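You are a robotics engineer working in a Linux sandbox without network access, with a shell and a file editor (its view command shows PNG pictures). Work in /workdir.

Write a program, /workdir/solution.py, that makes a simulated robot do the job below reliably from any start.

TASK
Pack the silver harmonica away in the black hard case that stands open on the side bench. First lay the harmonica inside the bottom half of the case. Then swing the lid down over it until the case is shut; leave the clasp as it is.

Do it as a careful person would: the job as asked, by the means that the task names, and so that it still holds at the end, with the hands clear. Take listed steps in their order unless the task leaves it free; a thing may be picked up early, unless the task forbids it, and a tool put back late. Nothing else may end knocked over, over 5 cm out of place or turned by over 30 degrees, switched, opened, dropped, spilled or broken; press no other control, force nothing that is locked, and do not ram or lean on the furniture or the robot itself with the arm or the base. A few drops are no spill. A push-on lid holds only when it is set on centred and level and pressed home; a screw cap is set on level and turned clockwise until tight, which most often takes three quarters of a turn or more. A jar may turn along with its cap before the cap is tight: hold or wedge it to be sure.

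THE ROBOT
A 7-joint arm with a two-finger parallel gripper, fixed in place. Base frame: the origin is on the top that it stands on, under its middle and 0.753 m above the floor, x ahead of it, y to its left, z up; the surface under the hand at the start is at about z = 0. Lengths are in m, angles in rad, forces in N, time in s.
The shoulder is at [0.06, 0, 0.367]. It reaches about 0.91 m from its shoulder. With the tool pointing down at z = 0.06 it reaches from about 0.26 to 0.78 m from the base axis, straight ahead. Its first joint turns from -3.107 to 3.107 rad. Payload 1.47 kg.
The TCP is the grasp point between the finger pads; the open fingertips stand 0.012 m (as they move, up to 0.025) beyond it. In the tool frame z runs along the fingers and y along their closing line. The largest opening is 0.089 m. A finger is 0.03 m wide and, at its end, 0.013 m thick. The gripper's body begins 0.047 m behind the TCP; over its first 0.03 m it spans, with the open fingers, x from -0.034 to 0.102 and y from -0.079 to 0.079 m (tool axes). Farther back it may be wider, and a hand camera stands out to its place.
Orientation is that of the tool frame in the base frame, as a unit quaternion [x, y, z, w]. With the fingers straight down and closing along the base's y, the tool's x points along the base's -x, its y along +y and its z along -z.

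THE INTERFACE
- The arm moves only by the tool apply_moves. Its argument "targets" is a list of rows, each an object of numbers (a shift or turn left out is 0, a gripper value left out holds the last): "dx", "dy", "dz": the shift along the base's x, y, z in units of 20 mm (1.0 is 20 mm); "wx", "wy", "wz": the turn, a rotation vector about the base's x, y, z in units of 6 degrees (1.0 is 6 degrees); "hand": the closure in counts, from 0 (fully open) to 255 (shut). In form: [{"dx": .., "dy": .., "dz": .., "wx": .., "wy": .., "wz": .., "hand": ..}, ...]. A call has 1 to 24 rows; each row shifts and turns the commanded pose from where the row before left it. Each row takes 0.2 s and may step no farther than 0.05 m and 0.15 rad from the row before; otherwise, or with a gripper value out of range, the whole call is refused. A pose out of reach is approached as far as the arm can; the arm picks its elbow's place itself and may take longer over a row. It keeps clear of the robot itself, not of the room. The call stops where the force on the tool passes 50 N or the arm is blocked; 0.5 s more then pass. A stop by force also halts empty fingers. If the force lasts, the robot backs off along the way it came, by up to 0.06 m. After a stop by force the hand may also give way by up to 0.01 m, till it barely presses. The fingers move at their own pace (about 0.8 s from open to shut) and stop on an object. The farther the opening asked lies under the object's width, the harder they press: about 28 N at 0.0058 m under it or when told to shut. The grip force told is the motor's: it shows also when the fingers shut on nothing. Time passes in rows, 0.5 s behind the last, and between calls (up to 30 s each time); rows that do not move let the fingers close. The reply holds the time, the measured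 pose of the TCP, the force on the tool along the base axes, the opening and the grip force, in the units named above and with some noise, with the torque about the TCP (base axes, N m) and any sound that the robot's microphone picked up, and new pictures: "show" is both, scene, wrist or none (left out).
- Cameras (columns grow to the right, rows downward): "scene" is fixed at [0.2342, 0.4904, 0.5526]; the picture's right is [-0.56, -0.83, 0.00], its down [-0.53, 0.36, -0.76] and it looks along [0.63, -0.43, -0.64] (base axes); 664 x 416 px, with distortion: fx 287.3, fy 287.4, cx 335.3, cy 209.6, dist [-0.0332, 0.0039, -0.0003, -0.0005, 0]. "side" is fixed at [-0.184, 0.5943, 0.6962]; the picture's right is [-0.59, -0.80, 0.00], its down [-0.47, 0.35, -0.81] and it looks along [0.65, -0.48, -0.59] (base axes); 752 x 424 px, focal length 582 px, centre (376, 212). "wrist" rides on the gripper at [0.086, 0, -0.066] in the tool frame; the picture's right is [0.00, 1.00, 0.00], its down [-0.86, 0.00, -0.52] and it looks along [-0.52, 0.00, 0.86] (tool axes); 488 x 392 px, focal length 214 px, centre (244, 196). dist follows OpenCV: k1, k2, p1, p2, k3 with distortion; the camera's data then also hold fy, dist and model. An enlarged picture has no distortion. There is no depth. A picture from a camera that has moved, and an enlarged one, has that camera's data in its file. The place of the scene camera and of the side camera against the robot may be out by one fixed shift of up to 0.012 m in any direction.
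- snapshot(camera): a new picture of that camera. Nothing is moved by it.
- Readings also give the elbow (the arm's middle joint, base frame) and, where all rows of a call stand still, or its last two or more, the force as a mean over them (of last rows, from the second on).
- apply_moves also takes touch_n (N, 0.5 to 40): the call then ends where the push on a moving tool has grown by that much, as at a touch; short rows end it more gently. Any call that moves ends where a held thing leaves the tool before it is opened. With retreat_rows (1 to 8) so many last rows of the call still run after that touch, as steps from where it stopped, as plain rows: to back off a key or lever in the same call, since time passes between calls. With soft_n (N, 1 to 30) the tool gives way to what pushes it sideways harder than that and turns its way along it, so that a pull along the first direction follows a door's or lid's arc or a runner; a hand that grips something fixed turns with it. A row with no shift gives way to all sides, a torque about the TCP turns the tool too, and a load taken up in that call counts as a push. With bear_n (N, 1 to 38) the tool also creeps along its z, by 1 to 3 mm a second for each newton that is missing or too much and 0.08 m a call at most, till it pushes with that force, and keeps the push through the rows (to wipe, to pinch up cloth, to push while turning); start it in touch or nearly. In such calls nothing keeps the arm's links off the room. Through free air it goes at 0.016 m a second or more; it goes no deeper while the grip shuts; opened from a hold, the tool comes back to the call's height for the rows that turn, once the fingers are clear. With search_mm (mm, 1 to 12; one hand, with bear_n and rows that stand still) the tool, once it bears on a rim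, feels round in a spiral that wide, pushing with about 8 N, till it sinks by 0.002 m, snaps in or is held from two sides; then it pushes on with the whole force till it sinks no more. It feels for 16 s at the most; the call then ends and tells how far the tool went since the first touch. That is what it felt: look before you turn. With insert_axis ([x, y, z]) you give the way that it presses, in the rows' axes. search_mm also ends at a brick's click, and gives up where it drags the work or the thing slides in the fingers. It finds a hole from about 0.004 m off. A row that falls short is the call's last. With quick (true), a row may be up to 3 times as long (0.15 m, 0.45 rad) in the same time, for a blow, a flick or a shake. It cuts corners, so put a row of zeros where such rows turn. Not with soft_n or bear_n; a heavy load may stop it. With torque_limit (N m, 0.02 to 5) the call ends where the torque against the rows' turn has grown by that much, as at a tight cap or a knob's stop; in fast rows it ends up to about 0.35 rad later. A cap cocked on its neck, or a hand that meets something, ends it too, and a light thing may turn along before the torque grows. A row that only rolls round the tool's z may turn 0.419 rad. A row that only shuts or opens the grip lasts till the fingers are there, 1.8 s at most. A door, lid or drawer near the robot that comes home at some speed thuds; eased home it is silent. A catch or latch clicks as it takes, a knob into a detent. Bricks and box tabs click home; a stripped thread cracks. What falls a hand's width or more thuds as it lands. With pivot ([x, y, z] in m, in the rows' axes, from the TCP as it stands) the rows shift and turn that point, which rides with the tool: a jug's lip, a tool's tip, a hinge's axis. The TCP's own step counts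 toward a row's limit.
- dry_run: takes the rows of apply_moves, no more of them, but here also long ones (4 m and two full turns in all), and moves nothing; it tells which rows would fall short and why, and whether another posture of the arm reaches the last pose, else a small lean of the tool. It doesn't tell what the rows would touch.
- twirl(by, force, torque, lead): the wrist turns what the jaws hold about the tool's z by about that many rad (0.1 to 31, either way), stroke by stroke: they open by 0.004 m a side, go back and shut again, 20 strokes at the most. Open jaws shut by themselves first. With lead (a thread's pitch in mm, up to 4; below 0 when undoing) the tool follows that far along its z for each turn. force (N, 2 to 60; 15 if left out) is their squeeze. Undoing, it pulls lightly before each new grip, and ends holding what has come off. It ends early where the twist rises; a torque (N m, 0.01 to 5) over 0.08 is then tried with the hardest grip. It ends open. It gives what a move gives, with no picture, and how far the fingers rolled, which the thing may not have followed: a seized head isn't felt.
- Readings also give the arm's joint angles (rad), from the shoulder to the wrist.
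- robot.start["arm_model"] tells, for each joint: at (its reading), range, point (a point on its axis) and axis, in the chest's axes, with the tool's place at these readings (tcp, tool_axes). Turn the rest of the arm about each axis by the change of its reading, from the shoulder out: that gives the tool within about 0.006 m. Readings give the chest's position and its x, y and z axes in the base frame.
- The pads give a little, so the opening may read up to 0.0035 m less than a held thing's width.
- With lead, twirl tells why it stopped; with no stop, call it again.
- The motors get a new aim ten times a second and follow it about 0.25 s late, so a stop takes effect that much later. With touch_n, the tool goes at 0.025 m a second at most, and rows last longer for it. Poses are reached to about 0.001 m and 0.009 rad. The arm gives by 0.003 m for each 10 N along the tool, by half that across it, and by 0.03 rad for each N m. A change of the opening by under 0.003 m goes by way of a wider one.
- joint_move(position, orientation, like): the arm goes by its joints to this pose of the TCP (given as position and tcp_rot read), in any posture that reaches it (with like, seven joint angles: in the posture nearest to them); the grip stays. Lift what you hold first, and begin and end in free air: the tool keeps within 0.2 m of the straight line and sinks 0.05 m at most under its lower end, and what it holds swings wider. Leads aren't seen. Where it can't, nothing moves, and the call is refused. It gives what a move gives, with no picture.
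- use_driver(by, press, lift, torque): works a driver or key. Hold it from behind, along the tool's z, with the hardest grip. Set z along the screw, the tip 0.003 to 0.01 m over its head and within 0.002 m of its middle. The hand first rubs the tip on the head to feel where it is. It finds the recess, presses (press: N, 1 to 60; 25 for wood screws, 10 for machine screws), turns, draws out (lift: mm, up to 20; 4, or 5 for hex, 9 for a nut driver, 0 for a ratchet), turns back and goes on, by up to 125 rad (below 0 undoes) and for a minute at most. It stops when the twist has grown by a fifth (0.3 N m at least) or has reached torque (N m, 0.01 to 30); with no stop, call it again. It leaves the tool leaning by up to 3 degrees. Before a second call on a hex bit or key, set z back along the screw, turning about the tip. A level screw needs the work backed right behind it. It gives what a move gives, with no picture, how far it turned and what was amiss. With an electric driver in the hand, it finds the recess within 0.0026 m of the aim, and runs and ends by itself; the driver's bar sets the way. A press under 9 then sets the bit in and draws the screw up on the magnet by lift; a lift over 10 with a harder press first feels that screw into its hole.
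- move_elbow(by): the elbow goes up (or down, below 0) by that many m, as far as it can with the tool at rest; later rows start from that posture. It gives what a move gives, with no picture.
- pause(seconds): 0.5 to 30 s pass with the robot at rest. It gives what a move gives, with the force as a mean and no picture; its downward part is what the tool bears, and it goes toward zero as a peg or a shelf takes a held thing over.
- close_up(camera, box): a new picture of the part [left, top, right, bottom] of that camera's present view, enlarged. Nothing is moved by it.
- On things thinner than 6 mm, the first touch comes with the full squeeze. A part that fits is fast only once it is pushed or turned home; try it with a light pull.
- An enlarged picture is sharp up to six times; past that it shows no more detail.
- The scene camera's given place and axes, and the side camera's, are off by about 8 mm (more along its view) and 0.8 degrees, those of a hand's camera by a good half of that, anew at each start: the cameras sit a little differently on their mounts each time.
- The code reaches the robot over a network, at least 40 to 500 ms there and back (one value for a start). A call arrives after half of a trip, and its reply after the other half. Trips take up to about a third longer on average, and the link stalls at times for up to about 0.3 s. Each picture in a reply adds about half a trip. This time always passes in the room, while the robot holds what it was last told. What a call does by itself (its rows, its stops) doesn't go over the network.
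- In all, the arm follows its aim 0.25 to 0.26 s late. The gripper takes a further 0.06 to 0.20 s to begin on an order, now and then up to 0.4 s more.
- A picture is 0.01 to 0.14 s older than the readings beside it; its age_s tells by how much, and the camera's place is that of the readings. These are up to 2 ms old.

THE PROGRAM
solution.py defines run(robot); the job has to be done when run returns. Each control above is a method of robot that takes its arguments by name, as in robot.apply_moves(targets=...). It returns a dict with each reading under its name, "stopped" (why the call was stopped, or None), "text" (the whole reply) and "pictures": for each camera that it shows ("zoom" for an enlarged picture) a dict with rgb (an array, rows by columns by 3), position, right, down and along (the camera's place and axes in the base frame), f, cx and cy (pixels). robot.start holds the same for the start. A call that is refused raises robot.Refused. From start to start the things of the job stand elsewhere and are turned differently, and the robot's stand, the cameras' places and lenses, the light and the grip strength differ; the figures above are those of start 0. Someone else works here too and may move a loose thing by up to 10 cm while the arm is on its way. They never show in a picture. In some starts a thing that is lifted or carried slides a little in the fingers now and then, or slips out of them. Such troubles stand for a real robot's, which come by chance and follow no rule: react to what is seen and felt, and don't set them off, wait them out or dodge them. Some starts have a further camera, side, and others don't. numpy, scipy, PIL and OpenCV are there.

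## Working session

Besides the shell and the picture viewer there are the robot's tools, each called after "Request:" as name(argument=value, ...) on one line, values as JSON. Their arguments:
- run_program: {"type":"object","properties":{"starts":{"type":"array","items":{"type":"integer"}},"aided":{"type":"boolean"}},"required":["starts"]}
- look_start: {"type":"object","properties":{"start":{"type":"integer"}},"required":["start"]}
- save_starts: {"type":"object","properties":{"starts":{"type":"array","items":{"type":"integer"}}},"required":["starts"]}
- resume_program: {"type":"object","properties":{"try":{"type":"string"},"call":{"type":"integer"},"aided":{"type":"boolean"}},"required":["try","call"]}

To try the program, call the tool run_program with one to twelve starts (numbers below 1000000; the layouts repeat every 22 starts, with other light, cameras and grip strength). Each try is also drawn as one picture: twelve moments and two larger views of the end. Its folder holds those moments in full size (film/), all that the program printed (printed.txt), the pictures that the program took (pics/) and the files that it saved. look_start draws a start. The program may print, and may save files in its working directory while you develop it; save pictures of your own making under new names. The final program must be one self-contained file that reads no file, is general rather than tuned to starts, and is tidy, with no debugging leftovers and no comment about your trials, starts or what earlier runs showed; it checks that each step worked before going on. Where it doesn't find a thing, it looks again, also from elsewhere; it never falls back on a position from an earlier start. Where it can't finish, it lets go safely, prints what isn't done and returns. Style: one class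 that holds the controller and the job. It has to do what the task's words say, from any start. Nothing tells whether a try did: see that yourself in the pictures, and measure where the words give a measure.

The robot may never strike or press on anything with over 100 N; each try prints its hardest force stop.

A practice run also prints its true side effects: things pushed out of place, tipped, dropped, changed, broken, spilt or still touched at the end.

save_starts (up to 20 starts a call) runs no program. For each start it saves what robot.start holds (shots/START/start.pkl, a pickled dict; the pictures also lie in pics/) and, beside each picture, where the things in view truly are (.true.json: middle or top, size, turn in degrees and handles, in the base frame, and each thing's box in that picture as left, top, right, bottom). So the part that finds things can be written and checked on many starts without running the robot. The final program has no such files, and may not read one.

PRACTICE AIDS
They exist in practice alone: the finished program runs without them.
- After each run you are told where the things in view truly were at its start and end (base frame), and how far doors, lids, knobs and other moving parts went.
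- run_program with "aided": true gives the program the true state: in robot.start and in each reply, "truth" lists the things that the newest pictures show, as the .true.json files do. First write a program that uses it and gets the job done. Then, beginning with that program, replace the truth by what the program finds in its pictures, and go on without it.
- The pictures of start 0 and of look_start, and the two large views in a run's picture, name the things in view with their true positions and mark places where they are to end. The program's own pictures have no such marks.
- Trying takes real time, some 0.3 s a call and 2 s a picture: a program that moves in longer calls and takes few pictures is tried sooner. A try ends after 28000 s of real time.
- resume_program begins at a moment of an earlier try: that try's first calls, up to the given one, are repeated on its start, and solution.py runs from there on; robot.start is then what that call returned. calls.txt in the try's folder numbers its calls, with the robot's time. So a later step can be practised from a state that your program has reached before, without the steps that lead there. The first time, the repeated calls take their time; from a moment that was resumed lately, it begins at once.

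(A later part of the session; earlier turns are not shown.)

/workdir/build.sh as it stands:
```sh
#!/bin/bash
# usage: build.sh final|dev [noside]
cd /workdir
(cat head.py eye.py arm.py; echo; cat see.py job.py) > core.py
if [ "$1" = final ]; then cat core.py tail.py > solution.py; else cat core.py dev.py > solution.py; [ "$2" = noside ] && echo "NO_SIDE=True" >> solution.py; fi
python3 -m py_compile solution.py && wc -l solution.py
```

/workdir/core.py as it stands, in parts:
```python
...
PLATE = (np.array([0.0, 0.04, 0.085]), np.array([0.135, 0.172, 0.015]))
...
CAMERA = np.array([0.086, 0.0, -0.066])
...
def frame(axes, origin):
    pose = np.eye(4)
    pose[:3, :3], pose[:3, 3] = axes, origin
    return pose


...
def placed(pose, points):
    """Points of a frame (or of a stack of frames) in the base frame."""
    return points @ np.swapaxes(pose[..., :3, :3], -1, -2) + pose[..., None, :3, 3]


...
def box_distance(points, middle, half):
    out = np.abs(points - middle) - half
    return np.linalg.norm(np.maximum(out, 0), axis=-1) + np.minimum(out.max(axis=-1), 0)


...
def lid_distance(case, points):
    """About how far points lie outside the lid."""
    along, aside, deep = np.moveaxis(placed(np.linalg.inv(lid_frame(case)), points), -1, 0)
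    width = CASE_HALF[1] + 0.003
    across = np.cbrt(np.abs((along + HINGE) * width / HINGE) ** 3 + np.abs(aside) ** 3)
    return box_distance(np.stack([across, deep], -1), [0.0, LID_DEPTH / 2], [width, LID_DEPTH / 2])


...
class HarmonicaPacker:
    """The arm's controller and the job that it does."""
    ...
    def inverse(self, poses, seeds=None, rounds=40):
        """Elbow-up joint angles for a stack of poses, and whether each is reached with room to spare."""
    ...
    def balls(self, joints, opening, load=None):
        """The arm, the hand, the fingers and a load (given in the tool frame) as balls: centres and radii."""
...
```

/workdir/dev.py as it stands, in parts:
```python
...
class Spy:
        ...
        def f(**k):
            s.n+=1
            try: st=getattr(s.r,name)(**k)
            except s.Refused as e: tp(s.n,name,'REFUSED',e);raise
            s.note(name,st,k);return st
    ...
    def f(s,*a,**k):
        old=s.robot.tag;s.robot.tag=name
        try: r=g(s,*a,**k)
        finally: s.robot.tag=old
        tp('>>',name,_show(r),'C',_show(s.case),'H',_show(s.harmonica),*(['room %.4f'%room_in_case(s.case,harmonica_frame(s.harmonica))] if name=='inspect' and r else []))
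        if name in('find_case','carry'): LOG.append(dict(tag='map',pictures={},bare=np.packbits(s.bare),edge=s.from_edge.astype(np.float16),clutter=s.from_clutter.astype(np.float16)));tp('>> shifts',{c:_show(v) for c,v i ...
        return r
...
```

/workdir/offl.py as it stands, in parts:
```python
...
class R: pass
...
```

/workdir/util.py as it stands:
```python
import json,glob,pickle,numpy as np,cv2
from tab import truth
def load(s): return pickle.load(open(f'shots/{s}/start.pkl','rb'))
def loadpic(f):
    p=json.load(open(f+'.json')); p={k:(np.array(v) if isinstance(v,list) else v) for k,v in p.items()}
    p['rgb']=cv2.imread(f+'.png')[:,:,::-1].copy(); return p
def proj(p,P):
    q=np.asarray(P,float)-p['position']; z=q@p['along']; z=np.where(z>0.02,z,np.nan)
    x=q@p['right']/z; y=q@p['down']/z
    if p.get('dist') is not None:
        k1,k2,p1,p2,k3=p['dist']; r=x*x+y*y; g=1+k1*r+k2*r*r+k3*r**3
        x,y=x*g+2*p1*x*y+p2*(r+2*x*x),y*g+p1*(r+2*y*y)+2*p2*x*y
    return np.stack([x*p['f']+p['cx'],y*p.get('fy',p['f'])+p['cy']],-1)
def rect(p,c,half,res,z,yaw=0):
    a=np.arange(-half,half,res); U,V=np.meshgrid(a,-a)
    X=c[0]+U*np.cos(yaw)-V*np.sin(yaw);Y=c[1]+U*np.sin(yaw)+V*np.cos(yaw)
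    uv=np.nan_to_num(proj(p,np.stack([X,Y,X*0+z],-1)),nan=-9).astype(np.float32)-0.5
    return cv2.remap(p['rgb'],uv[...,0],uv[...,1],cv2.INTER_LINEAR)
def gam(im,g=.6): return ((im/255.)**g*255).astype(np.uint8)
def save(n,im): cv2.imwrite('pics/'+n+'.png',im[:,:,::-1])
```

View /workdir/runs/025_start150/film.png

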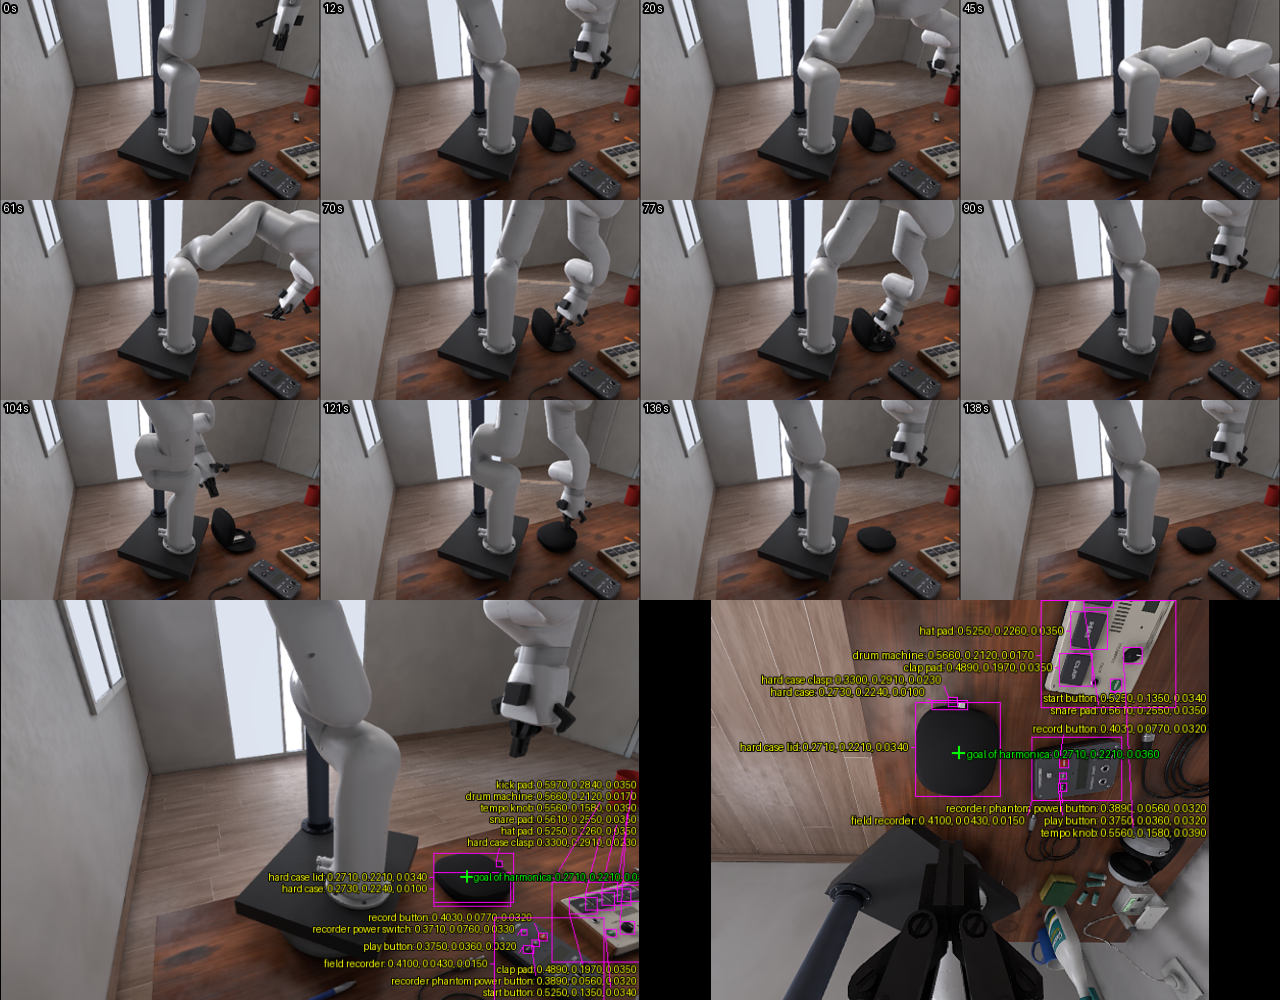

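```bash
cd /workdir && grep -n "lay_down\|carry\|start apply\|>> inspect\|>> pick" runs/025_start144/trace.txt | cut -c1-200
```

```text
27:>> inspect True C [0.2039, -0.1781, 4.5239, 1.5752] H [0.5574, -0.5757, 1.4053, 0.028, 0.021, 0.0] room -0.4279
44:>> pick pose C [0.2039, -0.1781, 4.5239, 1.5752] H [0.5591, -0.5714, 1.4252, 0.028, 0.021, 0.0]
45:27 carry apply t56 [0.3568, -0.3591, 0.0714] F [0.6, 0.2, -0.3] w 0.028 [-0.4, 0.5, -0.3, 2.3, -0.5, 0.4, -1.2]
53:31 carry apply t60 [0.2122, -0.1657, 0.071] F [1.0, -0.5, -0.5] w 0.028 [-0.1, 0.1, -0.6, 2.9, -0.7, 0.4, -0.4]
61:>> carry pose C [0.2039, -0.1781, 4.5239, 1.5752] H [0.2076, -0.1668, 1.4252, 0.028, 0.021, 0.0]
63:35 lay_down apply t62 [0.2105, -0.1681, 0.0586] F [-0.8, -0.6, -0.5] w 0.028 [-0.1, 0.2, -0.6, 2.9, -0.7, 0.3, -0.4]
64:36 lay_down apply t64 [0.2112, -0.1682, 0.0544] F [0.6, 0.9, 0.0] w 0.0272 [-0.1, 0.2, -0.6, 2.9, -0.6, 0.3, -0.4] stopped in row 4: the force on the tool changed by as much as was aske
65:>> lay_down False C [0.2039, -0.1781, 4.5239, 1.5752] H [0.2076, -0.1668, 1.4252, 0.028, 0.021, 0.0]
66:37 start apply t64 [0.2114, -0.1681, 0.0544] F [1.1, 0.3, 1.0] w 0.0272 [-0.1, 0.2, -0.6, 2.9, -0.6, 0.3, -0.4] stopped in row 2: the force on the tool changed by as much as was aske
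67:38 start apply t66 [0.2113, -0.1681, 0.0543] F [-0.3, 0.0, -0.5] w 0.0447 [-0.1, 0.2, -0.6, 2.9, -0.6, 0.3, -0.4]
68:39 start apply t68 [0.21, -0.1675, 0.1048] F [-0.4, -0.1, 0.2] w 0.0447 [-0.1, -0.1, -0.6, 2.9, -0.7, 0.6, -0.4]
80:>> inspect True C [0.1988, -0.1775, 4.5291, 1.5796] H [0.2019, -0.1673, 0.3289, 0.028, 0.021, 0.0065] room 0.0144
96:>> pick pose C [0.1988, -0.1775, 4.5291, 1.5796] H [0.2064, -0.1692, 0.3565, 0.028, 0.021, 0.0065]
97:57 carry apply t106 [0.2311, -0.1601, 0.0772] F [-0.6, -0.1, -0.8] w 0.028 [-0.6, 0.1, -0.1, 2.9, -0.6, 0.5, -0.4]
105:61 carry apply t109 [0.2278, -0.167, 0.0774] F [1.0, -0.8, -0.2] w 0.028 [-0.6, 0.1, -0.1, 2.9, -0.7, 0.5, -0.4]
113:>> carry pose C [0.1988, -0.1775, 4.5291, 1.5796] H [0.1997, -0.1776, 0.3565, 0.028, 0.021, 0.0065]
115:65 lay_down apply t111 [0.2276, -0.1675, 0.0585] F [-0.1, 0.1, -0.7] w 0.028 [-0.6, 0.2, -0.1, 2.8, -0.8, 0.4, -0.3]
116:66 lay_down apply t114 [0.2257, -0.167, 0.0382] F [1.2, -0.9, -1.2] w 0.028 [-0.6, 0.3, -0.1, 2.8, -0.9, 0.4, -0.2] stopped in row 12: the force on the tool changed by as much as was ask
117:>> lay_down True C [0.1988, -0.1775, 4.5291, 1.5796] H [0.1997, -0.1776, 0.3565, 0.028, 0.021, 0.0065]
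118:67 start apply t116 [0.2256, -0.167, 0.038] F [0.3, -0.3, 0.0] w 0.0453 [-0.6, 0.3, -0.1, 2.8, -0.9, 0.4, -0.2]
119:68 start apply t117 [0.2248, -0.1666, 0.0885] F [-0.8, 0.3, -0.4] w 0.0453 [-0.6, 0.0, -0.0, 2.9, -0.6, 0.5, -0.4]
131:>> inspect True C [0.1989, -0.1776, 4.5319, 1.5756] H [0.1927, -0.1741, 0.3475, 0.028, 0.021, 0.0065] room 0.0100
```

```bash
cd /workdir && ls runs/025_start144/pics/*.png | sed -n 8,20p | tr '\n' ' '; python3 - <<'E'
import cv2,glob,numpy as np
fs=sorted(glob.glob('/workdir/runs/025_start144/pics/*.png'))
w=[f for f in fs if 'wrist' in f];print([f[-13:] for f in w])
i=[k for k,f in enumerate(fs) if 'wrist' in f]
sel=[fs[k] for k in i[6:8]]+[f for f in fs[i[7]-2:i[7]+3] if 'wrist' not in f][-2:]
print(sel)
ims=[cv2.resize((255*(cv2.imread(f)/255.)**.7).astype(np.uint8),(600,420)) for f in sel]
cv2.imwrite('/workdir/pics/m1.png',np.vstack([np.hstack(ims[:2]),np.hstack(ims[2:])]))
E
```

```text
runs/025_start144/pics/015_wrist.png runs/025_start144/pics/016_zoom.png runs/025_start144/pics/025_wrist.png runs/025_start144/pics/027_wrist.png runs/025_start144/pics/035_scene.png runs/025_start144/pics/036_wrist.png runs/025_start144/pics/037_side.png runs/025_start144/pics/039_scene.png runs/025_start144/pics/040_wrist.png runs/025_start144/pics/041_side.png runs/025_start144/pics/052_wrist.png runs/025_start144/pics/053_zoom.png runs/025_start144/pics/060_wrist.png ['000_wrist.png', '005_wrist.png', '009_wrist.png', '015_wrist.png', '025_wrist.png', '027_wrist.png', '036_wrist.png', '040_wrist.png', '052_wrist.png', '060_wrist.png', '063_wrist.png', '072_wrist.png', '076_wrist.png', '087_wrist.png', '095_wrist.png', '100_wrist.png', '111_wrist.png']
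['/workdir/runs/025_start144/pics/036_wrist.png', '/workdir/runs/025_start144/pics/040_wrist.png', '/workdir/runs/025_start144/pics/039_scene.png', '/workdir/runs/025_start144/pics/041_side.png']
```

View /workdir/pics/m1.png

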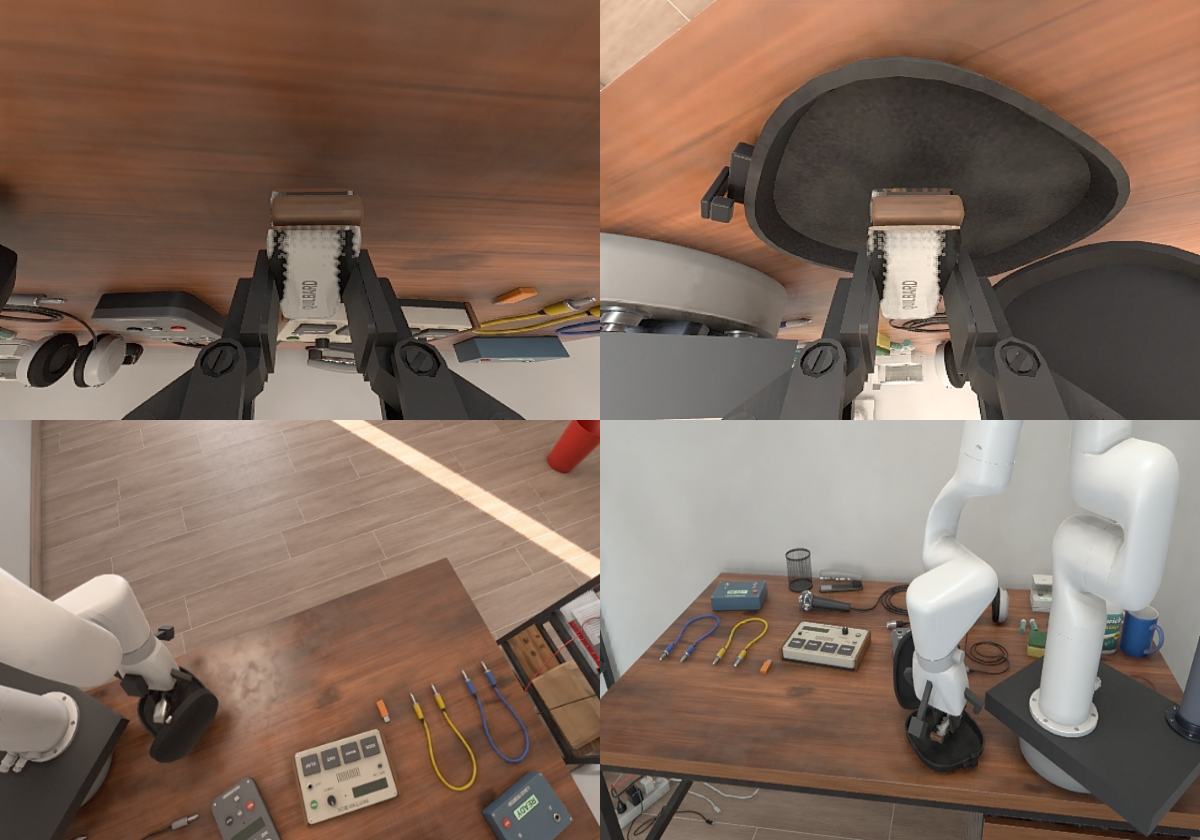

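```bash
cd /workdir && grep "grasp" runs/025_start144/trace.txt; python3 - <<'E'
import cv2,glob,numpy as np
sel=['runs/025_start144/pics/027_wrist.png','runs/025_start144/pics/040_wrist.png','runs/023_start118/pics/040_wrist.png','runs/024_start122/pics/'+sorted(f[-13:] for f in glob.glob('runs/024_start122/pics/*wrist.png'))[7]]
ims=[cv2.resize((255*(cv2.imread(f)[100:340,144:344]/255.)**.7).astype(np.uint8),(300,360)) for f in sel]
cv2.imwrite('/workdir/pics/m1.png',np.hstack(ims))
E
```

```text
   grasp [0.0, -0.349, 0.0, 0.0] crowd 0.00
   grasp [0.0, -0.349, 0.024, 0.0] crowd 0.00
```

View /workdir/pics/m1.png

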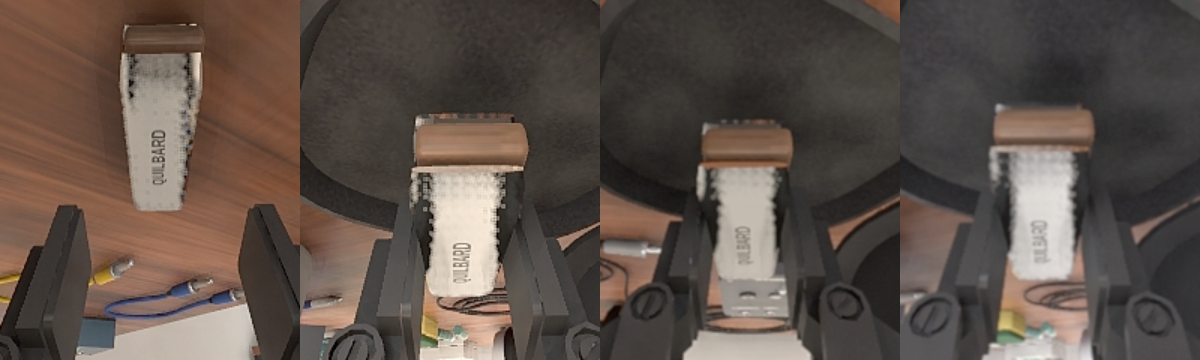

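```bash
cd /workdir && cat > t26.py <<'E'
from util import *
exec(open('core.py').read())
from offl import R
L=[e for e in pickle.load(open('runs/025_start144/log.pkl','rb')) if e.get('n') in(33,63)]
r=R();r.start=load(12);P=HarmonicaPacker(r)
for e,pos in zip(L,([0.2112,-0.1682,0.0544],[0.2257,-0.167,0.0382])):
    P.case=np.array([0.2034,-0.178,4.52,1.571]);T=frame(Rotation.from_quat(e['state']['tcp_rot']).as_matrix(),pos)
    q,ok=P.inverse(T[None],np.array([e['state']['joint angles']]))
    c,rad=P.balls(q,.028);c=c[0]
    for n,g in (('plate',box_distance(c,*PLATE)-rad),('lid',lid_distance(P.case,c)-rad)):
        print(n,g.min().round(4),g.argmin(),c[g.argmin()].round(3))
    print(T[:3,:3].round(2),q.round(2),'cam',placed(T,CAMERA[None]).round(3))
E
python3 t26.py
```

```text
plate 0.058 12 [ 0.209 -0.092  0.118]
lid 0.026 16 [ 0.256 -0.228  0.119]
[[ 0.89  0.33 -0.32]
 [ 0.31 -0.94 -0.12]
 [-0.34  0.01 -0.94]] [[-0.72  0.19 -0.03  2.86 -0.89  0.39 -0.21]] cam [[ 0.309 -0.134  0.088]]
plate 0.0706 12 [ 0.224 -0.091  0.102]
lid 0.0303 16 [ 0.272 -0.227  0.102]
[[ 0.88  0.34 -0.32]
 [ 0.31 -0.94 -0.12]
 [-0.34  0.   -0.94]] [[-0.66  0.29 -0.05  2.8  -0.91  0.37 -0.15]] cam [[ 0.323 -0.132  0.071]]
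```

```bash
cd /workdir && ./build.sh final && awk 'length>120{print FILENAME":"FNR": "length}' solution.py; grep -c "pickle\|truth\|open(" solution.py; cp solution.py old/final_b.py; mkdir -p old/v11 && cp head.py eye.py arm.py see.py job.py old/v11/
```

```text
1135 solution.py
0
```

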